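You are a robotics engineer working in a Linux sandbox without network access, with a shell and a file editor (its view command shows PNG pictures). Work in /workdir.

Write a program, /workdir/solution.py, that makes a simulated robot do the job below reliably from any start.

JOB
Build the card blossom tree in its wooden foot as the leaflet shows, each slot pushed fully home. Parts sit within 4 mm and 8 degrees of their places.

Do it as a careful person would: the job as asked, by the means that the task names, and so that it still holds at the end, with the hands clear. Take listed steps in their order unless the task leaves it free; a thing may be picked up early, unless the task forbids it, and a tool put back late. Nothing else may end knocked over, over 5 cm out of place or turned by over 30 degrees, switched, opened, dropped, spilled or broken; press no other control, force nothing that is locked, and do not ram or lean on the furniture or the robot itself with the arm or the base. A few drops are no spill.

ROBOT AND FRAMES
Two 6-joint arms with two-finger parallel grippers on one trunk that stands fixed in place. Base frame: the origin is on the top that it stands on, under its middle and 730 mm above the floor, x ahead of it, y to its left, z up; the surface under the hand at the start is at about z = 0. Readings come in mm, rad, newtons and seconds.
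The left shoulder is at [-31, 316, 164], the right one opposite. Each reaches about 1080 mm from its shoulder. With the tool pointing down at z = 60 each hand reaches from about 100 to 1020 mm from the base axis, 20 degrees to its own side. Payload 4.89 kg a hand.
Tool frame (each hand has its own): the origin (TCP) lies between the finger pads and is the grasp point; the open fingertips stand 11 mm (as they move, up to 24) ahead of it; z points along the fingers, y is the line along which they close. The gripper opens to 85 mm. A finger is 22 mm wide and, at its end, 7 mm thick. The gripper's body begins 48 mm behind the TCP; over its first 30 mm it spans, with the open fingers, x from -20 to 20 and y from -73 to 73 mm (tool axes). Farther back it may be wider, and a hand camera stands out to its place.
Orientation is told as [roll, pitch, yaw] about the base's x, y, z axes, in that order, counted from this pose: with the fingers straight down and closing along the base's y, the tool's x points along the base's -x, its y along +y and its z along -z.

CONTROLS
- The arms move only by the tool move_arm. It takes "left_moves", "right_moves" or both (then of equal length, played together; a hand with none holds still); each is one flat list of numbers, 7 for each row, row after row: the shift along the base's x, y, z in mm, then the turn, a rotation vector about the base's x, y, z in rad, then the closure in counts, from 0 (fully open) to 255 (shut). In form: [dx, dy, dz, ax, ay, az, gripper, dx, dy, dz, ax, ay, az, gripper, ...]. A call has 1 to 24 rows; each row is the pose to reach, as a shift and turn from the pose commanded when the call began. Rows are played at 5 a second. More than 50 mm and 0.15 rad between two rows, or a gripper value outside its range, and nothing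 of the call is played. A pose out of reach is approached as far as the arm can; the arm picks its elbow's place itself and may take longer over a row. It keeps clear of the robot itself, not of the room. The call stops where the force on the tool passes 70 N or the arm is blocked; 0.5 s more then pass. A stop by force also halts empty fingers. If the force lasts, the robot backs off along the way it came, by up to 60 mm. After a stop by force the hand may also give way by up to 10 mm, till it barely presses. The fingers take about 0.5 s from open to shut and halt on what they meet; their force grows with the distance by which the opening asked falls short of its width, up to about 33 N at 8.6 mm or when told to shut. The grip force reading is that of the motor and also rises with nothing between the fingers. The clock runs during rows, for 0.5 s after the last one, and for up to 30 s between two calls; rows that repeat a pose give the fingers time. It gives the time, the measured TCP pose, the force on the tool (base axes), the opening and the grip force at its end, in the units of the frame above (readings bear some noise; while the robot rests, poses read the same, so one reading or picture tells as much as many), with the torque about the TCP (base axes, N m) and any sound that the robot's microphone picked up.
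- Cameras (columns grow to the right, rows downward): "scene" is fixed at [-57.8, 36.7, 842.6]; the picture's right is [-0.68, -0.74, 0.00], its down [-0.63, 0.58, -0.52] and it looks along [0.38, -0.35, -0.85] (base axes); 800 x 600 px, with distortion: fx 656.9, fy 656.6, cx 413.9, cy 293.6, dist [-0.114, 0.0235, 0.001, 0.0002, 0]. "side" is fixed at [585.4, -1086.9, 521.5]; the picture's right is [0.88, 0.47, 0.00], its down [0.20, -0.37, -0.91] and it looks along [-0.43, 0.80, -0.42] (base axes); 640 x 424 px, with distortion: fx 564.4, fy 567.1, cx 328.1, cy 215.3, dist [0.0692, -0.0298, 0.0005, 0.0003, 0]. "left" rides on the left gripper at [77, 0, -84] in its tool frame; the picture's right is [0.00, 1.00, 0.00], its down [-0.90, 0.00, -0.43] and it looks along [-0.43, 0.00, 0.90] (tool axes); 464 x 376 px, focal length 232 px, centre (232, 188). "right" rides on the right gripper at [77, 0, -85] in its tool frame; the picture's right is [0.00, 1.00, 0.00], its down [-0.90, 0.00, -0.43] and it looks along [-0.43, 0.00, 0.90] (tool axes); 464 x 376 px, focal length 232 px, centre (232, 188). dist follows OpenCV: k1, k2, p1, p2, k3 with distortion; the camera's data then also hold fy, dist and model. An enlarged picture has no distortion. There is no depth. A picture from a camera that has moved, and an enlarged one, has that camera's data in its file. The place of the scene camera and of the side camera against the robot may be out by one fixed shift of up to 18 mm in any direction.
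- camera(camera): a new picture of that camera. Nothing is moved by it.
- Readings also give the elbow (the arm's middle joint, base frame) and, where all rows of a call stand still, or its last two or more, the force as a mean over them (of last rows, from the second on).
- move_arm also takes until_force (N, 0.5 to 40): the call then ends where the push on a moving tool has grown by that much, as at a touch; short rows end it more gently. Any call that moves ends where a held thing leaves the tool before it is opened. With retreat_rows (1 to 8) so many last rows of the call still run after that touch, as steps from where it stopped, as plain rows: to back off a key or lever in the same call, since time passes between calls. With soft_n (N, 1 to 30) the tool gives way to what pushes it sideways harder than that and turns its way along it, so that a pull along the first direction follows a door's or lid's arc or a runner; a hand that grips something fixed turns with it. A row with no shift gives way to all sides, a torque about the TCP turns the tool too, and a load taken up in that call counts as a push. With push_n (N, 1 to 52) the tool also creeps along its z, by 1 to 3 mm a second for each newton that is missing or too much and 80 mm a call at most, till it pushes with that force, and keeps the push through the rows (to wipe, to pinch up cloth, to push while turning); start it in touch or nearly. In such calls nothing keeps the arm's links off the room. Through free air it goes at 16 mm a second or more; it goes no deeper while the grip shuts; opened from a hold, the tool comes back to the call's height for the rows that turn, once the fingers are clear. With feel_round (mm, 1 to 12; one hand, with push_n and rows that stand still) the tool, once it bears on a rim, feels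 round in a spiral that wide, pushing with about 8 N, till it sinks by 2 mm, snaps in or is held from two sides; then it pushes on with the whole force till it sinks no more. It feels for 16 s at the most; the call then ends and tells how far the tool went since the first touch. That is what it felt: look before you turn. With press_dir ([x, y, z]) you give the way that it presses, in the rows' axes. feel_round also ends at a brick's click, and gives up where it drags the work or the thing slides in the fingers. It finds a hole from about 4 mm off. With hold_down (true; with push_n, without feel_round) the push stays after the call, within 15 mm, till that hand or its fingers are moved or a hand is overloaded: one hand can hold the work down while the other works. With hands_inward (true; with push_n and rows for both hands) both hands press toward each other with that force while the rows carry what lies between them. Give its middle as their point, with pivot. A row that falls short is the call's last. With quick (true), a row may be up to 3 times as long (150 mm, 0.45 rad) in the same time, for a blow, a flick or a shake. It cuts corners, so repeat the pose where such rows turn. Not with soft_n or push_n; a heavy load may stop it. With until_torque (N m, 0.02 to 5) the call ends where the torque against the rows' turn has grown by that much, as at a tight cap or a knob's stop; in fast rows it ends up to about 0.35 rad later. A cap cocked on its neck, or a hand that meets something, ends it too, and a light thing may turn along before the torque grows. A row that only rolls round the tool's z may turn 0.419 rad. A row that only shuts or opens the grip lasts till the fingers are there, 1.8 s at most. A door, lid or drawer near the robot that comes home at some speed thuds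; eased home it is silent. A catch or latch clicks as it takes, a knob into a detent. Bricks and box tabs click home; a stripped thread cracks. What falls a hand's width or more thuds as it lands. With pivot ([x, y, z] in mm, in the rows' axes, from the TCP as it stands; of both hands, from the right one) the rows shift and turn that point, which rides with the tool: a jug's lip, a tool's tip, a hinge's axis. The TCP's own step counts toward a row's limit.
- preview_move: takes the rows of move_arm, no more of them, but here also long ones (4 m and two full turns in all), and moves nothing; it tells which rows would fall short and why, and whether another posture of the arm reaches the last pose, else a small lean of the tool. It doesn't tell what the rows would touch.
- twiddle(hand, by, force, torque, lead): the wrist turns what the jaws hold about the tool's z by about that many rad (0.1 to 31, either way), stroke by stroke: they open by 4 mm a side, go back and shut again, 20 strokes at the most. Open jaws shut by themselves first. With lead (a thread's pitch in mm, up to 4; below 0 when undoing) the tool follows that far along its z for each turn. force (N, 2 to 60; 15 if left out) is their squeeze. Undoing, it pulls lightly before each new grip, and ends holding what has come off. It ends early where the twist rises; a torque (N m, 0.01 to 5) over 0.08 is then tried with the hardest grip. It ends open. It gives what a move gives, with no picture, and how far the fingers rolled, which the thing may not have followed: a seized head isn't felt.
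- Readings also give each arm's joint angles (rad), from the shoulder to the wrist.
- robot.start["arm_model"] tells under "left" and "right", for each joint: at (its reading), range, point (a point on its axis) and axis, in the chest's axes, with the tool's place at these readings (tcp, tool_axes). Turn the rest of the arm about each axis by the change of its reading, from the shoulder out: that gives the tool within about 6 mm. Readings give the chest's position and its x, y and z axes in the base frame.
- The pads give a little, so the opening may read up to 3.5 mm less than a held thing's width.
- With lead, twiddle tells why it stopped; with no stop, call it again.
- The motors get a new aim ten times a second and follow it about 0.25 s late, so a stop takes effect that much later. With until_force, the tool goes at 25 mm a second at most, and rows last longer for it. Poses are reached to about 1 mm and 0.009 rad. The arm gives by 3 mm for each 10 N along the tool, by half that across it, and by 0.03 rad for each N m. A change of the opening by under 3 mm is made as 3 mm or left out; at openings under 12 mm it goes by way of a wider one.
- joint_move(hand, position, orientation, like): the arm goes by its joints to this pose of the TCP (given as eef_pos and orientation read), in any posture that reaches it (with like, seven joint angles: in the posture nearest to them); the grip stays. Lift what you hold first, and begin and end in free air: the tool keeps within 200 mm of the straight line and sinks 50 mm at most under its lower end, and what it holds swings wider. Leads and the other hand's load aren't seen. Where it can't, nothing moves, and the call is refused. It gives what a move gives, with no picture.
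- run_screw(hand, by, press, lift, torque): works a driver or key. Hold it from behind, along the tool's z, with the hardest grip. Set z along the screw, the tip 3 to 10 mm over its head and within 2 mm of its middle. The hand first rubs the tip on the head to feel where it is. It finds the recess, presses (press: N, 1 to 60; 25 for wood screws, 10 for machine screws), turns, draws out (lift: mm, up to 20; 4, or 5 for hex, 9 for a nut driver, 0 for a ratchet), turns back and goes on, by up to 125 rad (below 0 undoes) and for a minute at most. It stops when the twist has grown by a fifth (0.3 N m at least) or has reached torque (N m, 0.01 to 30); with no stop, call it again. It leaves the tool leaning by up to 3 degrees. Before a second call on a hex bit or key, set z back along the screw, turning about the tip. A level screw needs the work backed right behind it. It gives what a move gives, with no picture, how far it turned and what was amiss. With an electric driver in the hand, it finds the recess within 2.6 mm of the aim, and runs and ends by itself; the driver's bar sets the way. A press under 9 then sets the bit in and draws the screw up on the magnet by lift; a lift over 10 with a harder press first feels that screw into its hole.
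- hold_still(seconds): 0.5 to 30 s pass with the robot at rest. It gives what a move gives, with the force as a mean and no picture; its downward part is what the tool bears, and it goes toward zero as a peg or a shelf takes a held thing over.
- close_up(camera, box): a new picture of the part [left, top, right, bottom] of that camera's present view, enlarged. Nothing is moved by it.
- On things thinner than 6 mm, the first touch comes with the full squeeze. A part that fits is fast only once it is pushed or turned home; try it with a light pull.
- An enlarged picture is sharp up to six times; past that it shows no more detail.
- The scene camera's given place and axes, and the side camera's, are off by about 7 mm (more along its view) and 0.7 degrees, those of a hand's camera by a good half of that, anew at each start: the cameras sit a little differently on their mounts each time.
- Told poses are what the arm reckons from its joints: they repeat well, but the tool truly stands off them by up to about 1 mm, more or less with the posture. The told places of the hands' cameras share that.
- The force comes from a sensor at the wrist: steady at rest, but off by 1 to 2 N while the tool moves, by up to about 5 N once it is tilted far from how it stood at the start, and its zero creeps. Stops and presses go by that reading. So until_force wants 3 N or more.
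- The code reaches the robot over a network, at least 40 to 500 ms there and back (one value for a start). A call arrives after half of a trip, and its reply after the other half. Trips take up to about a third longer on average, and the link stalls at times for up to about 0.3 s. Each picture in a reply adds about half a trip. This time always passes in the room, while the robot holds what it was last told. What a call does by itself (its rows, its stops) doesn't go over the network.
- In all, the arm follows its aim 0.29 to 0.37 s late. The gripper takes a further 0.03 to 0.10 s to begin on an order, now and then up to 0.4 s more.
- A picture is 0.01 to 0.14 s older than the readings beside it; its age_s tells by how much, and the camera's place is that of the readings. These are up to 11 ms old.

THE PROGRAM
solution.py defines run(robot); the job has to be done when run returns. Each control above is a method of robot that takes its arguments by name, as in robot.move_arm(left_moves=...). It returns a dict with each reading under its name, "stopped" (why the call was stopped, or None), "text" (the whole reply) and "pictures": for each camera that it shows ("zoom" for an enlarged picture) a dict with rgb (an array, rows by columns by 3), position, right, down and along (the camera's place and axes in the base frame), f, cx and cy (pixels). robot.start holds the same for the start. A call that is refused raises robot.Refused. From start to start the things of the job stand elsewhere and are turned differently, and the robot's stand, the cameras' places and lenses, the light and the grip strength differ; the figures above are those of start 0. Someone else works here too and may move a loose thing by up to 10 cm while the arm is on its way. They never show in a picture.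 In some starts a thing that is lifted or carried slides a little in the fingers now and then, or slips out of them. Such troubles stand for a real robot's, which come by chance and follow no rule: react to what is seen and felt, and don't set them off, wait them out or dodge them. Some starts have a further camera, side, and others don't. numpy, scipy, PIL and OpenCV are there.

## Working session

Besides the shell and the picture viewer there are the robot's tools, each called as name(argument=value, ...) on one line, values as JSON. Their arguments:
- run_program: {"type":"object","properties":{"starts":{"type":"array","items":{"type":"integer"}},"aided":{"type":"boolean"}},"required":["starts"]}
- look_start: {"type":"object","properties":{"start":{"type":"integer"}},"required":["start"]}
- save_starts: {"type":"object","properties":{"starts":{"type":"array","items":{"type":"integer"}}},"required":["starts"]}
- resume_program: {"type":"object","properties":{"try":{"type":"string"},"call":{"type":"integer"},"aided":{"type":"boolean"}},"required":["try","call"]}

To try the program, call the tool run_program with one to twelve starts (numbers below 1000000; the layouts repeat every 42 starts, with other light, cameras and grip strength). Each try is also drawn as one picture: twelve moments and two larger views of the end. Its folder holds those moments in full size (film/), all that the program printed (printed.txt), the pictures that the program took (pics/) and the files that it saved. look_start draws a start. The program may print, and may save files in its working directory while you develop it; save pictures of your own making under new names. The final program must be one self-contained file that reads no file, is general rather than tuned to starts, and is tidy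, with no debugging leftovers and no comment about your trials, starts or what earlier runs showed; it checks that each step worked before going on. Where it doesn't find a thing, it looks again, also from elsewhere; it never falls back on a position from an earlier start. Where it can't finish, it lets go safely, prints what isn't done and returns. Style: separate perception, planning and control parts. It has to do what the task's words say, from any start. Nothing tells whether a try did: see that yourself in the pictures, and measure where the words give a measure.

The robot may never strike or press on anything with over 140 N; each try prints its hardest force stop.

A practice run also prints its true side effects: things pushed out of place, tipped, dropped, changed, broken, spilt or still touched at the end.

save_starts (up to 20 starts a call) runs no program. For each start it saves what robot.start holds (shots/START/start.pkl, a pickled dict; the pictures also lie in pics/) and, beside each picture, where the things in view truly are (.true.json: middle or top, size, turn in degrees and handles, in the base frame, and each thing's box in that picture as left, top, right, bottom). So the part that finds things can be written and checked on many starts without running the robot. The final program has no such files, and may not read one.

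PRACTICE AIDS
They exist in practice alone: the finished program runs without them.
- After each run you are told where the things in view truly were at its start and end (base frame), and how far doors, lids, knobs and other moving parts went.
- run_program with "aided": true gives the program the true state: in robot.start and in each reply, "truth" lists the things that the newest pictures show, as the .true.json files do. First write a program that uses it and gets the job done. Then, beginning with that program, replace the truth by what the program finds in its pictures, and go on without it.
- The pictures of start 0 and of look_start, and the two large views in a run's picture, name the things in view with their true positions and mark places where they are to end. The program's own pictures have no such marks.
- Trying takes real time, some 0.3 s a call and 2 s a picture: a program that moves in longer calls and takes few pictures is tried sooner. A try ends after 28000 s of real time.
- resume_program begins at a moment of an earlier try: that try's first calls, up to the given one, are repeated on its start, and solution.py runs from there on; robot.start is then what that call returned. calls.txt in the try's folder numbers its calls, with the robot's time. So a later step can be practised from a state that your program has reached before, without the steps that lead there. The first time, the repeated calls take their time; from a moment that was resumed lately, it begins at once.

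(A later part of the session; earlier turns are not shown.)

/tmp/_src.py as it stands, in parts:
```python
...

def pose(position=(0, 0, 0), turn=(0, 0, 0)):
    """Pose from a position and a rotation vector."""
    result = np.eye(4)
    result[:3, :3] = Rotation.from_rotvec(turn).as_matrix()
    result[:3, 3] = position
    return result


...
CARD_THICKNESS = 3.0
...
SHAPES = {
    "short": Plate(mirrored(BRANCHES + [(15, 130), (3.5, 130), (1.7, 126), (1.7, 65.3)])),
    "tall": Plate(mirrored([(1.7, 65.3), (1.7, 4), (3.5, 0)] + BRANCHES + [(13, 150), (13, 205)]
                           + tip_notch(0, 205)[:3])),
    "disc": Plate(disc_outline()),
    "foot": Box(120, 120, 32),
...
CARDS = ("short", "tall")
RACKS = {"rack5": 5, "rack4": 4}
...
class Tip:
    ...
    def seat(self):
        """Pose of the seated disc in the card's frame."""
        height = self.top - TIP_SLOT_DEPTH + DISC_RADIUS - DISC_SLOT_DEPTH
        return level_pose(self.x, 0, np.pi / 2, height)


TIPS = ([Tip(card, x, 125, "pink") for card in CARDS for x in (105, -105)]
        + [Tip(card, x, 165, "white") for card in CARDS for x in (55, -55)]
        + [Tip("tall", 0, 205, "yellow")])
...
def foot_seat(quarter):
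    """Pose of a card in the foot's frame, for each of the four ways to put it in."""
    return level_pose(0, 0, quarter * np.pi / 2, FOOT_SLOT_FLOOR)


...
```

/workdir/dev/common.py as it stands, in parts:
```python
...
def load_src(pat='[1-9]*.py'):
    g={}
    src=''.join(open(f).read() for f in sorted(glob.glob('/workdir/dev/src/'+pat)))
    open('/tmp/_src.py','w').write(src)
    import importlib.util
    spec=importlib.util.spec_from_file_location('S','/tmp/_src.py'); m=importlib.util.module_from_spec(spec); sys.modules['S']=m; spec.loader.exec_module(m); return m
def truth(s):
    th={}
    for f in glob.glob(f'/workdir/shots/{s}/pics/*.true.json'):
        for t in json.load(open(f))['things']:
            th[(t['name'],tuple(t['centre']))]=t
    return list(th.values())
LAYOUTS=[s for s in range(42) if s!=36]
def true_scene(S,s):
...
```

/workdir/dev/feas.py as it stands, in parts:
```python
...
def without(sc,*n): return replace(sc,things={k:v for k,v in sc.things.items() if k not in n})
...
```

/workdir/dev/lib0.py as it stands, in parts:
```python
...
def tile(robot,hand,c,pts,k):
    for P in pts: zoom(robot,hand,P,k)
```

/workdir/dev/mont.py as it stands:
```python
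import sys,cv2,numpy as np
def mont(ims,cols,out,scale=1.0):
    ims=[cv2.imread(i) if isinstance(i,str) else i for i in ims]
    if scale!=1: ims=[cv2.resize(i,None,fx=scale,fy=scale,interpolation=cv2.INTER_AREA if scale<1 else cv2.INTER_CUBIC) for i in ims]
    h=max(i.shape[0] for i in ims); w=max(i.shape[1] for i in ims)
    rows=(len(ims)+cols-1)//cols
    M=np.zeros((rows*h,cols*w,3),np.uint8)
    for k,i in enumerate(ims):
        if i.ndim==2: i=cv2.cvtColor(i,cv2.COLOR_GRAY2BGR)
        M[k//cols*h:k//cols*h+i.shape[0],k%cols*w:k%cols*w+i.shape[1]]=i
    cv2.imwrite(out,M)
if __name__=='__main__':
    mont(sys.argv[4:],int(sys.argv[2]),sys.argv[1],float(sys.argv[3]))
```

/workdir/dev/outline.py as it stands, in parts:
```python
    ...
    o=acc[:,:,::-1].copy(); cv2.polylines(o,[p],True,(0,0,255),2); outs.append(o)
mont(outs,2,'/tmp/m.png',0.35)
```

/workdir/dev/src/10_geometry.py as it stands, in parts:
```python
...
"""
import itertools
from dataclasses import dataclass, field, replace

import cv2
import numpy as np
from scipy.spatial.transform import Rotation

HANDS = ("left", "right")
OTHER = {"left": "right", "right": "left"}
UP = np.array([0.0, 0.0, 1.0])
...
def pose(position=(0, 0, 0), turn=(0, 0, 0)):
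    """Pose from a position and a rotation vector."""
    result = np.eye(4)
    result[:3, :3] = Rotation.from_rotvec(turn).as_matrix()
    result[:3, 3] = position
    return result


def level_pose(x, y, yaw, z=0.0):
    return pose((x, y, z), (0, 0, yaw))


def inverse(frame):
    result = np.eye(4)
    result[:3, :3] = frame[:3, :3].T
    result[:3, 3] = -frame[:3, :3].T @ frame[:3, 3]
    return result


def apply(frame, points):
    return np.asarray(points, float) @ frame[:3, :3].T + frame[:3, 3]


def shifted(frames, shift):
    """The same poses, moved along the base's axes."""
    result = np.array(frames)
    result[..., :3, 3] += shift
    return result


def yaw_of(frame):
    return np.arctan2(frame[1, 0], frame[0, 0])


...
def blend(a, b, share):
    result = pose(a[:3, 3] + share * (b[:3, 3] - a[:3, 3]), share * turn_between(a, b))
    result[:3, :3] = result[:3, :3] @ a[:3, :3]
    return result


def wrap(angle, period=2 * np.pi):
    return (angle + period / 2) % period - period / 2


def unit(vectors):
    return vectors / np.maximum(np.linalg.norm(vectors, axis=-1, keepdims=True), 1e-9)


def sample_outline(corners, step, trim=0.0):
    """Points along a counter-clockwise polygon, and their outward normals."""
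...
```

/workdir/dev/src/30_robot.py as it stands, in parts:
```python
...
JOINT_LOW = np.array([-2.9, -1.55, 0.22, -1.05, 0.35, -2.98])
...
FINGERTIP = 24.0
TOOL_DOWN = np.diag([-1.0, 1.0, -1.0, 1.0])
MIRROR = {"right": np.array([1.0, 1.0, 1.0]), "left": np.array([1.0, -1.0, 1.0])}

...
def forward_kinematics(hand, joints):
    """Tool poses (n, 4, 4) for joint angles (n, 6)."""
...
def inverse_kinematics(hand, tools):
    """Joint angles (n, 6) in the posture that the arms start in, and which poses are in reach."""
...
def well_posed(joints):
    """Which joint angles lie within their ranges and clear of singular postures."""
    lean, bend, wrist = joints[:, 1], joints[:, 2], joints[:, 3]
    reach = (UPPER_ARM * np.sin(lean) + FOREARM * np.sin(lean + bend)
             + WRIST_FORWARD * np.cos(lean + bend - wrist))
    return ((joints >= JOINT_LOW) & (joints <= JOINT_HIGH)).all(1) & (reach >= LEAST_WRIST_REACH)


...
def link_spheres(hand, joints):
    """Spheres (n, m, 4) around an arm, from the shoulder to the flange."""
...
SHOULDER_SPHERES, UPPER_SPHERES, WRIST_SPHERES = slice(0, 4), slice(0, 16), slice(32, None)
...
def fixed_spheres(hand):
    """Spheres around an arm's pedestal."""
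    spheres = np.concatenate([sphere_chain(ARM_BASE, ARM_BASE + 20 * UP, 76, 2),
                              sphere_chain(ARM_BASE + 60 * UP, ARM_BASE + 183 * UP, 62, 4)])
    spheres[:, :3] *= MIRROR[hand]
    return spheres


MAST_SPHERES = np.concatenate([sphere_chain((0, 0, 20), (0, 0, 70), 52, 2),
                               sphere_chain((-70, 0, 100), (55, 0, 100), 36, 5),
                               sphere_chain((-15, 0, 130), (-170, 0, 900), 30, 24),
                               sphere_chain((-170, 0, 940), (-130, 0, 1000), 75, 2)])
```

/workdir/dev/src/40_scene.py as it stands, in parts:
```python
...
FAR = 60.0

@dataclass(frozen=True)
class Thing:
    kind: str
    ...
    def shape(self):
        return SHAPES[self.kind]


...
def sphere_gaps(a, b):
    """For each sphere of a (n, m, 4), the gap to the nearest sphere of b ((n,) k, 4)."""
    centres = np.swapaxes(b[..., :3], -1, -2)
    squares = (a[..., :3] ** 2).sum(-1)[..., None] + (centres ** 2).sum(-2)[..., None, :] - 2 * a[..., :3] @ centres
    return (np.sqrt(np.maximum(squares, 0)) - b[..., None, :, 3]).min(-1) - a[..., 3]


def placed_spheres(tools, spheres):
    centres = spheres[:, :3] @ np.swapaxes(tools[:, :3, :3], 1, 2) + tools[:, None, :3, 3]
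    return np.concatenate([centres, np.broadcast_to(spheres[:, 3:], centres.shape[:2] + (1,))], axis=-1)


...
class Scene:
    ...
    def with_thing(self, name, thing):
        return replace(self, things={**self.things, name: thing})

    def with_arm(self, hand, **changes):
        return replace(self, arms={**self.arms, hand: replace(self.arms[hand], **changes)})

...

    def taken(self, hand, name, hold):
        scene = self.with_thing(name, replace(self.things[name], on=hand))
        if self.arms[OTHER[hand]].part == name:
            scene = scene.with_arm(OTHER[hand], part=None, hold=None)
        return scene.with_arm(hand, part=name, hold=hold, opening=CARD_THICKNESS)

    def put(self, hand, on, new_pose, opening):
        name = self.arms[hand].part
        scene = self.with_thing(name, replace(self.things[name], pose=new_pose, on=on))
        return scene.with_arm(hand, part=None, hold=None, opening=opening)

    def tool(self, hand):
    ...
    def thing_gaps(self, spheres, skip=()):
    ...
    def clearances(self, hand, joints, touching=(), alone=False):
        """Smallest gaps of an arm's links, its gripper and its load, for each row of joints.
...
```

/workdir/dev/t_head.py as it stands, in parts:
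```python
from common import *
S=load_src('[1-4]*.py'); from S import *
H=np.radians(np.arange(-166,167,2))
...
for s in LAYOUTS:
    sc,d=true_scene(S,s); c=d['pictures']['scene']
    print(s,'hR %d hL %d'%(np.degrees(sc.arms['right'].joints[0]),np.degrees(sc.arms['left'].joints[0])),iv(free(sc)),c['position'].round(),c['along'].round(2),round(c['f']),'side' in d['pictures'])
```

```bash
cd /workdir/dev/src; python - <<'EOF'
import re
p='10_geometry.py'; s=open(p).read()
s=s.replace("import itertools\nfrom dataclasses import dataclass, field, replace\n","import functools\nimport itertools\nfrom dataclasses import dataclass, replace\n")
s=s.replace("from scipy.spatial.transform import Rotation\n","from scipy.sparse.csgraph import dijkstra\nfrom scipy.spatial.transform import Rotation\n")
s=s.replace('''def shifted(frames, shift):
    """The same poses, moved along the base's axes."""
    result = np.array(frames)
    result[..., :3, 3] += shift
    return result
''','''def shifted(frame, shifts):
    """A pose moved along the base's axes; several shifts give several poses."""
    result = np.tile(frame, np.shape(shifts)[:-1] + (1, 1))
    result[..., :3, 3] += shifts
    return result
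''')
open(p,'w').write(s)
p='30_robot.py'; s=open(p).read()
s=s.replace('''MIRROR = {''','''CAMERA_MOUNT = np.array([[0, -0.902, -0.4317, 77], [1, 0, 0, 0], [0, -0.4317, 0.902, -84.5], [0, 0, 0, 1]])
CAMERA_FOCAL, CAMERA_SIZE = 232.0, np.array([464, 376])
REST = np.array([2.1, -0.3, 0.9, 0.6, np.pi / 2, 0.0])
MIRROR = {''')
open(p,'w').write(s)
p='40_scene.py'; s=open(p).read()
s=s.replace("@dataclass(frozen=True)\nclass Scene:","@dataclass(frozen=True, eq=False)\nclass Scene:")
s=s.replace('''    def taken(self, hand, name, hold):
        scene = self.with_thing(name, replace(self.things[name], on=hand))
        if self.arms[OTHER[hand]].part == name:
            scene = scene.with_arm(OTHER[hand], part=None, hold=None)
        return scene.with_arm(hand, part=name, hold=hold, opening=CARD_THICKNESS)

    def put(self, hand, on, new_pose, opening):
        name = self.arms[hand].part
        scene = self.with_thing(name, replace(self.things[name], pose=new_pose, on=on))
        return scene.with_arm(hand, part=None, hold=None, opening=opening)
''','''    def without(self, name):
        return replace(self, things={key: thing for key, thing in self.things.items() if key != name})

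    def taken(self, hand, name, hold):
        scene = self.with_thing(name, replace(self.things[name], on=hand))
        return scene.with_arm(hand, part=name, hold=hold, opening=CARD_THICKNESS)

    def seated(self, name, on, seat):
        """The scene with a part let go in a seat, which is a pose in the frame of what it rests on."""
        thing = self.things[name]
        scene = self.with_thing(name, replace(thing, pose=self.things[on].pose @ seat, on=on))
        return scene.with_arm(thing.on, part=None, hold=None) if thing.on in HANDS else scene

    def root(self, name):
        """The thing on the table that carries this one."""
        on = self.things[name].on
        return self.root(on) if on in self.things else name

    def group(self, name):
        """A thing on the table and all that it carries."""
        return [other for other in self.things if self.root(other) == name]
''')
open(p,'w').write(s)
EOF
cat > 60_paths.py <<'EOF'


# ======================================================================================
# Planning: paths through free air
# ======================================================================================

TRAVEL_ROOM = 22.0
JOINT_LEVERS = np.array([600.0, 700.0, 600.0, 400.0, 300.0, 150.0])


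def joint_distance(a, b):
    """Roughly how far the hand travels between two sets of joint angles."""
    return np.linalg.norm((a - b) * JOINT_LEVERS, axis=-1)


def joint_line(a, b, step):
    return np.linspace(a, b, int(joint_distance(a, b) / step) + 2)


def find_route(scene, hand, goal):
    """Joint angles of the corners of a free path to the goal, or None."""
    start = scene.arms[hand].joints
    ends = np.array([start, goal])
    end_tools = forward_kinematics(hand, ends)
    end_gaps = np.array(scene.clearances(hand, ends)) - 1
    if end_gaps[:, 1].min() < 0:
        return None

    def free(joints):
        """The room asked for grows from what there is at both ends to TRAVEL_ROOM."""
        tcp = forward_kinematics(hand, joints)[:, None, :3, 3]
        growth = np.array([0, 0.06, 0.06])[:, None, None] * np.linalg.norm(tcp - end_tools[:, :3, 3], axis=-1)
        wanted = np.minimum((end_gaps[:, None, :] + growth).min(-1), TRAVEL_ROOM)
        return well_posed(joints) & (np.array(scene.clearances(hand, joints)) >= wanted).all(0)

    raised = [shifted(tool, np.outer((50, 120, 220, 350), UP)) for tool in end_tools]
    raised, reached = inverse_kinematics(hand, np.concatenate(raised))
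    drawn_in = [np.r_[end[0], REST[1:5], end[5]] for end in ends]
    helpers = np.concatenate([raised[reached], drawn_in])
    random = np.random.default_rng(0)
    nodes, verdicts = ends, {}
    for spread in (0.15, 0.3, 0.5, 0.7):
        nodes = np.concatenate([nodes, helpers[free(helpers)]])
        route = shortest_route(nodes, verdicts, lambda a, b: free(joint_line(a, b, 14.0)).all())
        if route is not None:
            return route
        helpers = nodes[random.integers(len(nodes), size=30)] + random.normal(0, spread, (30, 6))
    return None


def shortest_route(nodes, verdicts, passable):
    """Shortest way from node 0 to node 1. Only edges of promising routes are checked."""
    lengths = joint_distance(nodes[:, None], nodes) + 100
    for _ in range(150):
        for (a, b), verdict in verdicts.items():
            if not verdict:
                lengths[a, b] = lengths[b, a] = np.inf
        distances, previous = dijkstra(lengths, indices=1, return_predecessors=True)
        if np.isinf(distances[0]):
            return None
        route = [0]
        while route[-1] != 1:
            route.append(previous[route[-1]])
        for edge in zip(route, route[1:]):
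            if edge not in verdicts:
                verdicts[edge] = passable(nodes[edge[0]], nodes[edge[1]])
            if not verdicts[edge]:
                break
        else:
            return nodes[route]
    return None
EOF
cat > 65_job_plan.py <<'EOF'


# ======================================================================================
# Planning: which hand takes which part, and how
# ======================================================================================

WORK_OPENING = 17.0
PUSH_OPENING = 52.0
LEAST_ROOM = np.array([8.0, 2.0, 2.0])
GOOD_ROOM = np.array([22.0, 8.0, 8.0])
HOVER_ROOM = 18.0
PLAIN_COST = 30.0


@dataclass(frozen=True, eq=False)
class Grasp:
    """The tool's pose in the frame of a part, and how awkward that is."""
    tool: np.ndarray
    cost: float


@dataclass(frozen=True)
class Pick:
    hand: str
    part: str
    grasp: Grasp


@dataclass(frozen=True)
class Place:
    hand: str
    part: str
    on: str
    seat: np.ndarray


@dataclass(frozen=True)
class PushFoot:
    """Shifts the foot with the spread fingertips; tool and shift are in the foot's frame."""
    hand: str
    tool: np.ndarray
    shift: np.ndarray


@dataclass(frozen=True)
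class DragStand:
    """Shifts the stand by its tall card; the shift is in the stand's frame."""
    hand: str
    grasp: Grasp
    shift: np.ndarray


def grasps_round(spots, steepest):
    """Grasps that lean in a part's plane. A spot is (x, z, how far the fingertips pass it, cost)."""
    grasps = []
    for x, z, depth, cost in spots:
        for lean, roll in itertools.product(range(-steepest, steepest + 1, 15), (0, np.pi)):
            frame = pose((x, 0, z), (0, np.radians(lean), 0)) @ TOOL_DOWN
            grasps.append(Grasp(frame @ pose((0, 0, depth - FINGERTIP), (0, 0, roll)), cost + (lean / 20) ** 2))
    return sorted(grasps, key=lambda grasp: grasp.cost)


BRANCH_SPOTS = [(55, 153, 12, 6), (-55, 153, 12, 6), (105, 113, 12, 14), (-105, 113, 12, 14)]
GRASPS = {"short": grasps_round([(0, 118, 12, 0)] + BRANCH_SPOTS, 60),
          "tall": grasps_round([(0, 193, 12, 0)] + BRANCH_SPOTS, 60),
          "disc": grasps_round([(0, 0, -5, 0)], 45)}


@functools.lru_cache(maxsize=None)
def lowest_heading(scene, hand):
    """How far an arm can swing outward from rest before its shoulder meets something."""
    joints = np.tile(REST, (120, 1))
    joints[:, 0] = np.linspace(REST[0], JOINT_LOW[0], 120)
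    blocked = scene.thing_gaps(link_spheres(hand, joints)[:, UPPER_SPHERES], held_parts(scene)).min(1) < LEAST_ROOM[0]
    return joints[np.argmax(blocked), 0] if blocked.any() else JOINT_LOW[0]


def held_parts(scene):
    return [arm.part for arm in scene.arms.values() if arm.part]


def passage(scenes, hand, tools, touching=()):
    """Gaps (3, n) in all these scenes along a line of tool poses, as far as the arm can follow it."""
    joints, reached = inverse_kinematics(hand, tools)
    reached &= joints[:, 0] > lowest_heading(scenes[0], hand)
    reached[1:] &= np.abs(np.diff(joints, axis=0)).max(1) < 0.3
    joints = joints[np.logical_and.accumulate(reached)]
    gaps = np.full((3, len(joints)), FAR)
    for scene in scenes:
        if len(joints):
            gaps = np.minimum(gaps, scene.clearances(hand, joints, touching, alone=True))
        roomy = np.logical_and.accumulate((gaps >= LEAST_ROOM[:, None]).all(0))
        joints, gaps = joints[roomy], gaps[:, roomy]
    return gaps


def tightness(gaps):
    return 6 * (np.maximum(1 - gaps.min(1) / GOOD_ROOM, 0) ** 2).sum()


def in_view(tool, point):
    """Whether a point lies well within the picture of the camera on that tool."""
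    x, y, z = apply(inverse(tool @ CAMERA_MOUNT), point)
    return z > 0 and (np.abs([x, y]) * CAMERA_FOCAL / z < 0.42 * CAMERA_SIZE).all()


@functools.lru_cache(maxsize=None)
def with_opening(scene, hand, opening):
    return scene.with_arm(hand, opening=opening)


@functools.lru_cache(maxsize=None)
def access(scene, hand, name, grasp):
    """Cost of taking a seated part out, or of putting it in, and the height to hover over its seat."""
    thing = scene.things[name]
    crossing = name == "tall" and thing.on == "foot"
    first = 10 if crossing else 3
    rises = 15.0 * np.arange(first + 7)
    tools = shifted(thing.pose @ grasp.tool, np.outer(rises, UP))
    if not in_view(tools[first], thing.pose[:3, 3]):
        return np.inf, None
    empty = with_opening(scene, hand, WORK_OPENING)
    loaded = scene.taken(hand, name, inverse(grasp.tool))
    gaps = passage((empty, loaded), hand, tools, (thing.on, "short") if crossing else (thing.on,))
    if gaps.shape[1] <= first:
        return np.inf, None
    room = np.minimum(gaps[1:, first:].min(0), HOVER_ROOM)
    hover = first + np.argmax(room > room.max() - 2)
    return tightness(gaps[:, :hover + 1]), rises[hover]


def best_transfer(source, target, hand, name, limit=np.inf):
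    """Cost and grasp for taking a part from its seat in one scene to its seat in another."""
    held = source.things[name].on
    if held in HANDS:
        grasp = Grasp(inverse(source.arms[held].hold), 0.0)
        return (access(target, hand, name, grasp)[0] if held == hand else np.inf), None
    best = None
    for grasp in GRASPS[source.things[name].kind]:
        if grasp.cost >= limit:
            break
        cost = grasp.cost + access(source, hand, name, grasp)[0]
        if cost < limit:
            cost += access(target, hand, name, grasp)[0]
        if cost < limit:
            limit, best = cost, grasp
    return (limit if best else np.inf), best


def carry(source, target, hand, name, limit=np.inf):
    """Cost and steps for one part, from where it is in one scene to its seat in another."""
    cost, grasp = best_transfer(source, target, hand, name, limit)
    on = target.things[name].on
    place = Place(hand, name, on, inverse(target.things[on].pose) @ target.things[name].pose)
    return cost, ([Pick(hand, name, grasp), place] if grasp else [place])


def cheapest_carry(source, targets, hands, name, limit=np.inf):
    best = (np.inf, [])
    for hand, target in itertools.product(hands, targets):
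        option = carry(source, target, hand, name, min(limit, best[0]))
        if option[0] < best[0]:
            best = option
    return best


def quarter_in_foot(scene, card):
    return round(wrap(yaw_of(scene.things[card].pose) - yaw_of(scene.things["foot"].pose)) / (np.pi / 2))


def plan_cards(scene):
    """Cost and steps for the cards that are not in the foot yet."""
    if scene.things["tall"].on == "foot":
        return 0.0, []
    if scene.things["short"].on == "foot":
        quarter = quarter_in_foot(scene, "short")
        trees = [scene.seated("tall", "foot", foot_seat(quarter + turn)) for turn in (1, 3)]
        return cheapest_carry(scene, trees, HANDS, "tall")
    best = (np.inf, [])
    no_short, no_tall = scene.without("short"), scene.without("tall")
    for quarter in (0, 1):
        halves = [scene.seated("short", "foot", foot_seat(quarter + turn)) for turn in (0, 2)]
        trees = [halves[0].seated("tall", "foot", foot_seat(quarter + turn)) for turn in (1, 3)]
        idle = [hand for hand in HANDS if scene.arms[hand].part != "tall"]
        cost, steps = cheapest_carry(scene, halves, idle, "short", best[0])
        if cost < best[0]:
            more, last = cheapest_carry(halves[0], trees, HANDS, "tall", best[0] - cost)
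            best = min(best, (cost + more, steps + last), key=lambda option: option[0])
        if scene.things["tall"].on != "stand":
            continue
        # The short card in the foot can bar the way back to the stand: then both are taken out first.
        bare = [half.without("tall") for half in halves]
        for hand, tall_first in itertools.product(HANDS, (False, True)):
            cost, tall = cheapest_carry(scene if tall_first else no_short, trees, [hand], "tall", best[0] - 4)
            if cost + 4 < best[0] and scene.arms[hand].part is None:
                more, short = cheapest_carry(no_tall if tall_first else scene, bare, [OTHER[hand]], "short",
                                             best[0] - cost - 4)
                picks = tall[:1] + short[:-1] if tall_first else short[:-1] + tall[:1]
                best = min(best, (cost + more + 4, picks + short[-1:] + tall[-1:]), key=lambda option: option[0])
    return best


def open_tips(scene):
    """The tips without a disc, in the leaflet's order."""
    def filled(tip):
        place = apply(scene.things[tip.card].pose, tip.seat()[:3, 3])
        return any(thing.on == tip.card and np.linalg.norm(thing.pose[:3, 3] - place) < 15
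                   for thing in scene.things.values())
    return [tip for tip in TIPS if not filled(tip)]


def plan_disc(scene, tip):
    """Cost and steps for one tip. Each hand favours the discs on its own side."""
    best = (np.inf, [])
    discs = [name for name, thing in scene.things.items() if thing.colour == tip.colour and thing.on not in CARDS]
    discs = [name for name in discs if name in held_parts(scene)] or discs
    for hand, handicap in zip(HANDS, (0.0, 1.5)):
        for name in sorted(discs, key=lambda name: scene.things[name].pose[1, 3] * MIRROR[hand][1]):
            target = scene.seated(name, tip.card, tip.seat())
            cost, steps = carry(scene, target, hand, name, best[0] - handicap - 0.5)
            if cost + handicap < best[0]:
                best = (cost + handicap, steps)
    return best


def after(scene, steps):
    """The scene once these parts are in their seats."""
    for step in steps:
        if isinstance(step, Place):
            scene = scene.seated(step.part, step.on, step.seat)
    return scene


def plan_in_place(scene, limit=np.inf):
    """Cost and steps for all that is left to do, with the foot and the stand where they are."""
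    cost, steps = plan_cards(scene)
    if cost >= limit:
        return np.inf, []
    scene = after(scene, steps)
    while open_tips(scene):
        tips = open_tips(scene)
        options = (plan_disc(scene, tip) for tip in tips if tip.colour == tips[0].colour)
        more, disc_steps = next(options)
        cost, steps = cost + more, steps + disc_steps
        if cost >= limit:
            return np.inf, steps
        scene = after(scene, disc_steps)
    return cost, steps


def slides_freely(scene, name, shift):
    """Whether a thing on the table can be shifted without meeting another."""
    group, moved = scene.group(name), scene.moved(name, scene.things[name].pose @ pose(shift))
    outline, _ = sample_outline(SHAPES[name].top[:, :2], 12.0)
    parts = [(name, np.c_[outline, np.tile((20.0, 2.0), (len(outline), 1))])]
    parts += [(part, moved.things[part].shape.spheres()) for part in group if part != name]
    spheres = np.concatenate([placed_spheres(moved.things[part].pose[None], local)[0] for part, local in parts])
    robot = np.concatenate([MAST_SPHERES] + [fixed_spheres(hand) for hand in HANDS])
    return min(moved.thing_gaps(spheres, group).min(), sphere_gaps(spheres, robot).min()) > 5


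def push_line(scene, push):
    """Tool poses from over the foot's side, down beside it and on to the end of the push."""
    foot = scene.things["foot"].pose
    way = foot[:3, :3] @ unit(push.shift) * (np.linalg.norm(push.shift) + PUSH_LEAD)
    return shifted(foot @ push.tool, np.array([60 * UP, 0 * UP, way]))


PUSH_LEAD = 8.0


def foot_pushes(scene, distance):
    """The best way to push the foot this far from each of its sides, with its cost."""
    for quarter in range(4):
        side = level_pose(0, 0, quarter * np.pi / 2)
        shift = side[:3, 0] * distance
        if not slides_freely(scene, "foot", shift):
            continue
        moved = scene.moved("foot", scene.things["foot"].pose @ pose(shift))
        options = []
        for hand, lean, roll in itertools.product(HANDS, np.radians((0, 15, -15, 30)), (0, np.pi)):
            offset = SHAPES["foot"].half[0] + 11.5 + PUSH_LEAD + max(0, 20 * np.tan(lean))
            tool = side @ pose((-offset, 0, 14), (0, lean, 0)) @ TOOL_DOWN @ pose((0, 0, -20), (0, 0, roll))
            push = PushFoot(hand, tool, shift)
            high, low, end = push_line(scene, push)
            down = passage([scene.with_arm(hand, opening=PUSH_OPENING)], hand, [high, blend(high, low, 0.5), low])
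            away = passage([moved.without("foot").with_arm(hand, opening=PUSH_OPENING)], hand,
                           [low, end, shifted(end, 60 * UP)])
            if down.shape[1] == away.shape[1] == 3 and scene.arms[hand].part is None:
                options.append((8 + distance / 10 + 4 * abs(lean) + tightness(np.c_[down, away]), push, moved))
        if options:
            yield min(options, key=lambda option: option[0])


def stand_drags(scene, distance):
    """The best way to drag the stand this far in each of eight directions, with its cost."""
    if scene.things["tall"].on != "stand":
        return
    for angle in np.arange(8) * np.pi / 4:
        shift = distance * np.array([np.cos(angle), np.sin(angle), 0])
        if not slides_freely(scene, "stand", shift):
            continue
        moved = scene.moved("stand", scene.things["stand"].pose @ pose(shift))
        idle = [hand for hand in HANDS if scene.arms[hand].part is None]
        options = [best_transfer(scene, moved, hand, "tall") + (hand,) for hand in idle]
        cost, grasp, hand = min(options, key=lambda option: option[0], default=(np.inf, None, None))
        if grasp:
            yield 10 + distance / 10 + cost / 2, DragStand(hand, grasp, shift), moved


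def plan_job(scene):
    """The steps that finish the tree. The foot or the stand is shifted only where it is in a tight spot."""
    best = plan_in_place(scene)
    for distance in (25, 42):
        if best[0] > PLAIN_COST:
            for cost, step, moved in itertools.chain(foot_pushes(scene, distance), stand_drags(scene, distance)):
                more, steps = plan_in_place(moved, best[0] - cost)
                if cost + more < best[0]:
                    best = (cost + more, [step] + steps)
    for cached in (access, with_opening, lowest_heading):
        cached.cache_clear()
    return best
EOF
cd ..; cat > t_plan.py <<'EOF'
from common import *
S=load_src('[1-46]*.py'); from S import *
def gname(g,kind):
    T=g.tool; tip=apply(T,[0,0,12 if kind!='disc' else 29]); lean=round(np.degrees(np.arctan2(-T[0,2],-T[2,2])))
    return (f'{round(tip[0])}/' if round(tip[0]) else '')+(f'{lean}' if lean else '')
def desc(sc,steps):
    o=[]
    for st in steps:
        h=st.hand[0].upper()
        if isinstance(st,Pick): k=sc.things[st.part].kind; o.append(h+(k[0] if k!='disc' else '')+gname(st.grasp,k))
        elif isinstance(st,Place): o.append('.' if sc.things[st.part].kind!='disc' else '')
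        else: o.append(f'{h}:{type(st).__name__}{st.shift[:2].round()}')
    return ' '.join(x for x in o if x)
if __name__=='__main__':
  for s in (map(int,sys.argv[1:]) if len(sys.argv)>1 else LAYOUTS):
    sc,d=true_scene(S,s); t=time.time()
    c,steps=plan_job(sc)
    print(s,'%.1f (%.0fs)'%(c,time.time()-t),desc(sc,steps),flush=True)
EOF
export OMP_NUM_THREADS=1 OPENBLAS_NUM_THREADS=1; (timeout 560 python t_plan.py $(seq 0 2 34) 38 40 > /tmp/a.txt 2>&1 &  sleep 1; timeout 560 python t_plan.py $(seq 1 2 41) > /tmp/b.txt 2>&1; wait); sort -n /tmp/a.txt /tmp/b.txt
```

```text
0 38.0 (30s) R:DragStand[ 0. 42.] Rs-15 . Lt-55/-30 . L L L L-15 L L L15 L-15 L
1 16.2 (3s) Ls-30 . Rt . R L L L L L L L15 L
2 28.2 (20s) L:PushFoot[ 0. 25.] Rs15 . Rt-30 . L L L L L L L L15 L
3 25.2 (24s) L:PushFoot[25.  0.] Rs-15 . Rt . L L L15 L15 L L L15 L15 L
4 28.2 (43s) L:PushFoot[42.  0.] Ls-15 . Lt-30 . L L L L15 L L L15 L-15 L
5 17.5 (2s) Rs-15 . Rt-30 . L15 L L L L L L L15 L
6 20.6 (3s) Rs15 . Rt-45 . L L R L L L L15 L L
7 16.2 (2s) Rs15 . Rt . L L L L-15 L L L L15 L-30
8 29.4 (63s) L:PushFoot[42.  0.] Rs15 . Rt . R L L L15 L L L R15 L
9 15.9 (2s) Rs15 . Rt . L L L15 L-15 L L L L15 L
10 15.7 (2s) Rs15 . Rt . L L L L-15 L L L15 L-30 L
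11 15.2 (2s) Ls-15 . Rt . L L L15 L-15 L L L L15 L-15
12 18.6 (2s) Ls-30 . Rt . L15 L L L15 L L L L15 L
13 12.8 (2s) Rs-15 . Lt . L L L L15 L L L L15 L
14 13.8 (1s) Ls-15 . Rt . L L L15 L15 L L L L15 L
15 12.8 (2s) Ls15 . Rt . L L L L L L L15 L-15 L
16 14.7 (1s) Ls-15 . Rt . L L L15 L15 L L L15 L15 L
17 12.8 (2s) Rs-15 . Rt . L L L L-15 L L L L L-15
18 16.6 (2s) Ls-15 . Rt . L L L15 L15 L15 L15 L-15 L-15 L
19 12.4 (2s) Rs-15 . Lt-15 . L-15 L L L L L L L L
20 21.3 (2s) Rs15 . Rt . L R R L L15 R R L15 R-15
21 13.5 (2s) Ls15 . Rt . L L L L L L L-15 L-15 L
22 30.0 (39s) L:PushFoot[-42.   0.] Rs15 . Rt-30 . L L L15 L15 L L L L15 L
23 34.4 (40s) L:PushFoot[25.  0.] Rs15 . Lt-55/-45 . L L L15 L L L L L15 L
24 29.8 (23s) L:PushFoot[ -0. -25.] Ls-30 . Rt-30 . L L L15 L15 L L L15 L15 L
25 17.3 (3s) Rs15 . Rt . R L L L R L L L15 R-15
26 23.0 (2s) Rs15 . Rt . R15 L L-15 R15 R L L-15 R15 L-15
27 inf (29s) Ls-15 . Rt . L L L15
28 13.4 (1s) Rs-15 . Lt-15 . L L-15 L L L L L L15 L
29 12.8 (2s) Rs-15 . Rt . L L L L L L L L15 L-15
30 12.8 (1s) Ls15 . Rt . L L L L15 L L L L15 L
31 inf (32s) 
32 13.1 (1s) Rs15 . Rt-15 . L L L L L L L L15 L
33 25.8 (33s) L:PushFoot[25.  0.] Rs-15 . Rt . L R L L L L15 L-15 L-15 L
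34 12.4 (1s) Ls-15 . Lt-15 . L L L L L L L L15 L
35 38.8 (31s) Lt-55/-30 Rs55/30 . . L L L L L L-15 L-15 L30 L
37 30.2 (37s) L:PushFoot[ -0. -25.] Rs-15 . Rt-15 . L L R15 L15 L L L30 L L
38 12.8 (2s) Ls-15 . Rt . L L L L-15 L L L L15 L
39 14.4 (1s) Rs-15 . Rt-15 . L L L L L L L15 L-15 L
40 47.3 (36s) L:PushFoot[ -0. -42.] Ls-55/-30 Rt-15 . . L L L R-45 L L L-15 L-30 L
41 13.2 (1s) Ls-15 . Rt . L L L L L L L L15 L-15
```

```bash
cd /workdir/dev; cat > /tmp/d.py <<'EOF'
import sys; sys.path.insert(0,'/workdir/dev')
from t_plan import *
sc,d=true_scene(S,27)
c,steps=plan_cards(sc); s2=after(sc,steps)
for n,t in sc.things.items():
    if t.kind=='disc':
        print(n,t.colour,t.pose[:3,3].round(),[[gname(g,'disc') or '0' for g in GRASPS['disc'] if access(s2,h,n,g)[0]<99] for h in HANDS])
for tip in TIPS[:4]:
    s3=s2.seated('rack5.0',tip.card,tip.seat()); print(tip,s3.things['rack5.0'].pose[:3,3].round(),[[gname(g,'disc') or '0' for g in GRASPS['disc'] if access(s3,h,'rack5.0',g)[0]<99] for h in HANDS])
sc,d=true_scene(S,31)
print({n:(t.pose[:2,3].round(),round(np.degrees(yaw_of(t.pose)))) for n,t in sc.things.items() if not t.on})
def rep(sc):
  for k,s1 in (('short',sc),('short',sc.without('tall')),('tall',sc),('tall',sc.without('short'))):
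    print(k,np.degrees(lowest_heading(s1,'right')).round(),[[gname(g,k) or '0' for g in GRASPS[k] if access(s1,h,k,g)[0]<99] for h in HANDS])
rep(sc)
for c,st,m in list(foot_pushes(sc,42))+list(stand_drags(sc,42)):
    print(round(c,1),desc(sc,[st]),[np.degrees(lowest_heading(m.seated('short','foot',foot_seat(q)),'right')).round() for q in (0,1)])
    if isinstance(st,DragStand): rep(m)
EOF
python /tmp/d.py
```

```text
rack5.0 pink [99. 17. 35.] [[], []]
rack5.1 white [136.  12.  35.] [['-15', '-15', '-30', '-30'], ['-15', '-15', '-30', '-30', '-45', '-45']]
rack5.2 white [174.   7.  35.] [['0', '0', '-15', '-15', '15', '15', '-30', '-30', '30', '30', '45', '45'], ['0', '0', '-15', '-15', '15', '15', '-30', '-30', '30', '30', '-45', '-45']]
rack5.3 pink [212.   1.  35.] [['0', '0', '-15', '-15', '15', '15', '-30', '-30', '30', '30', '-45'], ['0', '0', '-15', '-15', '15', '15', '-30', '-30', '30', '30', '-45']]
rack5.4 yellow [249.  -4.  35.] [['0', '0', '-15', '-15', '15', '15', '-30', '-30', '30', '30', '-45'], ['0', '0', '-15', '-15', '15', '15', '-30', '-30', '30', '30', '-45']]
rack4.0 white [252. 147.  35.] [['0', '0', '-15', '-15', '15', '15', '30', '30', '45'], ['0', '0', '-15', '-15', '15', '15', '30', '30']]
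rack4.1 pink [290. 151.  35.] [['0', '15', '15', '30', '30', '45', '45'], ['0', '15', '15', '30', '30']]
rack4.2 pink [327. 155.  35.] [['15', '15', '30', '30', '45', '45'], ['15', '15', '30', '30']]
rack4.3 white [365. 159.  35.] [['15', '15', '30', '30', '45', '45'], ['15', '15', '30', '30']]
Tip(card='short', x=105, top=125, colour='pink') [ 391. -258.  137.] [['0', '0', '-15', '-15', '15', '15', '-30', '-30', '30', '30', '45', '45'], ['0', '0', '-15', '-15', '15', '15', '-30', '-30', '30', '30', '-45', '-45', '45', '45']]
Tip(card='short', x=-105, top=125, colour='pink') [ 199. -172.  137.] [['0', '0', '-15', '-15', '15', '15', '-30', '-30', '30', '30', '-45', '-45', '45', '45'], ['0', '0', '-15', '-15', '15', '15', '30', '30', '45', '45']]
Tip(card='tall', x=105, top=125, colour='pink') [ 252. -311.  137.] [['0', '0', '-15', '-15', '15', '15', '-30', '-30', '30', '30', '-45', '-45'], ['0', '0', '-15', '-15', '15', '15', '-30', '-30', '30', '45']]
Tip(card='tall', x=-105, top=125, colour='pink') [ 338. -119.  137.] [['0', '0', '-15', '-15', '15', '15', '-30', '-30', '30', '30', '-45', '-45', '45', '45'], ['0', '0', '-15', '-15', '15', '15', '-30', '-30', '30', '30', '-45', '-45', '45', '45']]
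{'foot': (array([ 232., -357.]), -2), 'stand': (array([ 209., -572.]), -58), 'rack5': (array([ 210., -206.]), -75), 'rack4': (array([298., -64.]), -72), 'leaflet': (array([ 526., -345.]), 7)}
short -75.0 [[], ['55/45', '55/45', '55/60', '105/30', '105/30', '105/45', '105/45', '105/60']]
short -99.0 [[], ['0', '0', '15', '15', '30', '30', '55/', '55/', '55/15', '55/15', '-55/15', '-55/15', '55/30', '55/30', '-55/30', '55/45', '55/45', '-55/45', '105/', '105/', '105/-15', '105/15', '105/15', '55/60', '105/30', '105/30', '105/45', '105/45', '105/60']]
tall -75.0 [[], ['0', '0', '15', '15', '30', '45', '55/', '55/', '55/15', '-55/15', '-55/15', '55/30', '-55/30', '60', '55/45', '105/', '105/-15', '105/15', '55/60', '105/30', '105/45', '105/60']]
tall -75.0 [[], ['0', '0', '15', '15', '30', '45', '55/', '55/', '55/15', '-55/15', '-55/15', '55/30', '-55/30', '60', '55/45', '105/', '105/-15', '105/15', '55/60', '105/30', '105/45', '105/60']]
13.3 L:PushFoot[42.  0.] [np.float64(-24.0), np.float64(-70.0)]
12.2 L:PushFoot[ -0. -42.] [np.float64(17.0), np.float64(-43.0)]
14.8 R:DragStand[42.  0.] [np.float64(7.0), np.float64(-41.0)]
short -94.0 [[], ['0', '0', '15', '15', '30', '30', '55/', '55/', '55/-15', '55/-15', '55/15', '55/15', '-55/15', '-55/15', '55/30', '55/30', '-55/30', '55/45', '55/45', '-55/45', '105/', '105/', '105/-15', '105/15', '105/15', '55/60', '105/-30', '105/30', '105/30', '-105/30', '105/45', '105/45', '105/60']]
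short -116.0 [[], ['0', '0', '-15', '-15', '15', '15', '30', '30', '55/', '55/', '-55/', '-55/', '55/-15', '55/-15', '55/15', '55/15', '-55/15', '-55/15', '55/-30', '55/30', '55/30', '-55/30', '55/45', '55/45', '-55/45', '105/', '105/', '105/-15', '105/15', '105/15', '-105/15', '55/60', '105/-30', '105/30', '105/30', '-105/30', '105/45', '105/45', '105/60']]
tall -94.0 [[], ['0', '0', '-15', '-15', '15', '15', '30', '45', '55/', '55/', '-55/', '-55/', '55/-15', '55/-15', '55/15', '-55/15', '-55/15', '55/-30', '55/30', '-55/30', '60', '55/45', '105/-15', '105/15', '-105/15', '55/60', '105/30', '105/45', '105/60']]
tall -94.0 [[], ['0', '0', '-15', '-15', '15', '15', '30', '45', '55/', '55/', '-55/', '-55/', '55/-15', '55/-15', '55/15', '-55/15', '-55/15', '55/-30', '55/30', '-55/30', '60', '55/45', '105/-15', '105/15', '-105/15', '55/60', '105/30', '105/45', '105/60']]
14.8 R:DragStand[30. 30.] [np.float64(7.0), np.float64(-41.0)]
short -84.0 [[], ['15', '15', '30', '30', '55/', '55/', '55/15', '55/15', '-55/15', '-55/15', '55/30', '55/30', '-55/30', '55/45', '-55/45', '105/', '105/', '105/-15', '105/15', '105/15', '55/60', '105/30', '105/30', '-105/30', '105/45', '105/60']]
short -101.0 [[], ['0', '0', '-15', '-15', '15', '15', '30', '30', '55/', '55/', '-55/', '-55/', '55/-15', '55/-15', '55/15', '55/15', '-55/15', '-55/15', '55/-30', '55/30', '55/30', '-55/30', '55/45', '-55/45', '105/', '105/', '105/-15', '105/15', '105/15', '-105/15', '55/60', '105/-30', '105/30', '105/30', '-105/30', '105/45', '105/60']]
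tall -84.0 [['-55/-30', '-55/-30', '-55/-45', '-55/-45', '-105/-15', '-105/-15', '-105/-30', '-105/-30', '-105/-45', '-105/-45'], ['0', '-15', '15', '30', '45', '55/', '-55/', '55/-15', '55/15', '-55/15', '55/30', '-55/30', '60', '55/45', '105/15', '-105/15', '55/60', '105/30', '105/45', '105/60']]
tall -84.0 [['-55/-30', '-55/-30', '-55/-45', '-55/-45', '-105/-15', '-105/-15', '-105/-30', '-105/-30', '-105/-45', '-105/-45'], ['0', '-15', '15', '30', '45', '55/', '-55/', '55/-15', '55/15', '-55/15', '55/30', '-55/30', '60', '55/45', '105/15', '-105/15', '55/60', '105/30', '105/45', '105/60']]
14.8 R:DragStand[ 0. 42.] [np.float64(7.0), np.float64(-41.0)]
short -72.0 [[], ['55/45', '55/60', '105/30', '105/30', '105/45', '105/60']]
short -82.0 [[], ['15', '15', '30', '30', '55/', '55/', '55/15', '55/15', '55/30', '55/30', '-55/30', '55/45', '-55/45', '105/', '105/', '105/-15', '105/15', '105/15', '55/60', '105/30', '105/30', '105/45', '105/60']]
tall -72.0 [['-30', '-30', '-45', '-55/-15', '-55/-15', '-55/-30', '-55/-30', '-55/-45', '-55/-45', '-105/', '-105/-15', '-105/-15', '-105/-30', '-105/-30', '-105/-45', '-105/-45'], ['0', '15', '30', '45', '55/', '55/-15', '55/15', '-55/15', '55/30', '-55/30', '60', '55/45', '105/15', '-105/15', '55/60', '105/30', '105/45', '105/60']]
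tall -72.0 [['-30', '-30', '-45', '-55/-15', '-55/-15', '-55/-30', '-55/-30', '-55/-45', '-55/-45', '-105/', '-105/-15', '-105/-15', '-105/-30', '-105/-30', '-105/-45', '-105/-45'], ['0', '15', '30', '45', '55/', '55/-15', '55/15', '-55/15', '55/30', '-55/30', '60', '55/45', '105/15', '-105/15', '55/60', '105/30', '105/45', '105/60']]
15.3 R:DragStand[ -0. -42.] [np.float64(7.0), np.float64(-41.0)]
short -84.0 [[], ['55/30', '55/30', '55/45', '55/45', '55/60', '105/30', '105/30', '105/45', '105/45', '105/60']]
short -125.0 [[], ['0', '0', '15', '15', '30', '30', '55/', '55/', '55/-15', '55/-15', '55/15', '55/15', '-55/15', '-55/15', '55/30', '55/30', '-55/30', '55/45', '55/45', '-55/45', '105/', '105/', '105/-15', '105/15', '105/15', '55/60', '105/-30', '105/30', '105/30', '-105/30', '105/45', '105/45', '105/60']]
tall -84.0 [[], ['15', '15', '30', '30', '45', '55/', '55/', '55/15', '55/15', '55/30', '55/30', '-55/30', '60', '55/45', '105/', '105/-15', '105/15', '105/15', '55/60', '105/30', '105/30', '105/45', '105/60']]
tall -84.0 [[], ['15', '15', '30', '30', '45', '55/', '55/', '55/15', '55/15', '55/30', '55/30', '-55/30', '60', '55/45', '105/', '105/-15', '105/15', '105/15', '55/60', '105/30', '105/30', '105/45', '105/60']]
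14.8 R:DragStand[ 30. -30.] [np.float64(7.0), np.float64(-41.0)]
short -96.0 [[], ['15', '15', '30', '30', '55/', '55/', '55/15', '55/15', '-55/15', '-55/15', '55/30', '55/30', '-55/30', '55/45', '55/45', '-55/45', '105/', '105/', '105/-15', '105/15', '105/15', '55/60', '105/30', '105/30', '-105/30', '105/45', '105/45', '105/60']]
short -128.0 [[], ['0', '0', '-15', '-15', '15', '15', '30', '30', '55/', '55/', '-55/', '-55/', '55/-15', '55/-15', '55/15', '55/15', '-55/15', '-55/15', '55/-30', '55/30', '55/30', '-55/30', '55/45', '55/45', '-55/45', '105/', '105/', '105/-15', '105/15', '105/15', '-105/15', '55/60', '105/-30', '105/30', '105/30', '-105/30', '105/45', '105/45', '105/60']]
tall -96.0 [[], ['0', '0', '-15', '-15', '15', '15', '30', '30', '45', '55/', '55/', '-55/', '-55/', '55/-15', '55/-15', '55/15', '55/15', '-55/15', '-55/15', '55/-30', '55/30', '55/30', '-55/30', '60', '55/45', '105/', '105/-15', '105/15', '105/15', '-105/15', '55/60', '105/30', '105/45', '105/60']]
tall -96.0 [[], ['0', '0', '-15', '-15', '15', '15', '30', '30', '45', '55/', '55/', '-55/', '-55/', '55/-15', '55/-15', '55/15', '55/15', '-55/15', '-55/15', '55/-30', '55/30', '55/30', '-55/30', '60', '55/45', '105/', '105/-15', '105/15', '105/15', '-105/15', '55/60', '105/30', '105/45', '105/60']]
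```

```bash
cd /workdir/dev; cat > /tmp/d.py <<'EOF'
import sys; sys.path.insert(0,'/workdir/dev')
from common import *
from mont import mont
S=load_src('[1-4]*.py'); from S import *
ims=[]
for s in (27,28,19,22,13,1,11,38):
    sc,d=true_scene(S,s); c=d['pictures']['scene']
    R=np.array([c['right'],c['down'],c['along']]); K=np.array([[c['f'],0,c['cx']],[0,c['fy'],c['cy']],[0,0,1]])
    pr=lambda P:cv2.projectPoints((np.array(P,float)-c['position'])@R.T,np.zeros(3),np.zeros(3),K,c['dist'])[0][:,0]
    u=pr([[0,0,70]])[0]; k=3; o=u-65
    im=cv2.warpAffine(c['rgb'][:,:,::-1],np.array([[k,0,-o[0]*k],[0,k,-o[1]*k]]),(390,390),flags=cv2.INTER_CUBIC)
    im=(255*(im/255.)**0.6).astype(np.uint8)
    for a,b,col in (((0,0,0),(100,0,0),(0,0,255)),((0,0,0),(0,100,0),(0,255,0)),((0,0,0),(0,0,100),(255,0,0)),((0,0,100),(50,0,100),(0,0,255))):
        p=((pr([a,b])-o)*k).astype(int); cv2.line(im,tuple(p[0].tolist()),tuple(p[1].tolist()),col,1)
    cv2.putText(im,str(s),(4,20),0,.7,(0,255,255),2); ims.append(im)
mont(ims,4,'/tmp/m.png')
v=[]
for s in LAYOUTS:
    sc,d=true_scene(S,s); th=truth(s); p=[t for t in th if t['name']=='middle post']
    if p: v.append((p[0]['centre'][0],round(p[0]['centre'][1]-max(apply(sc.things[r].pose,SHAPES[r].top)[:,1].max() for r in RACKS))))
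print(sorted(v,key=lambda a:a[1])[:8],p[0]['size'])
EOF
python /tmp/d.py
```

```text
[(375.0, 31), (375.0, 45), (375.0, 45), (375.0, 45), (375.0, 46), (375.0, 49), (375.0, 50), (375.0, 51)] [28.0, 28.0, 143.0]
```

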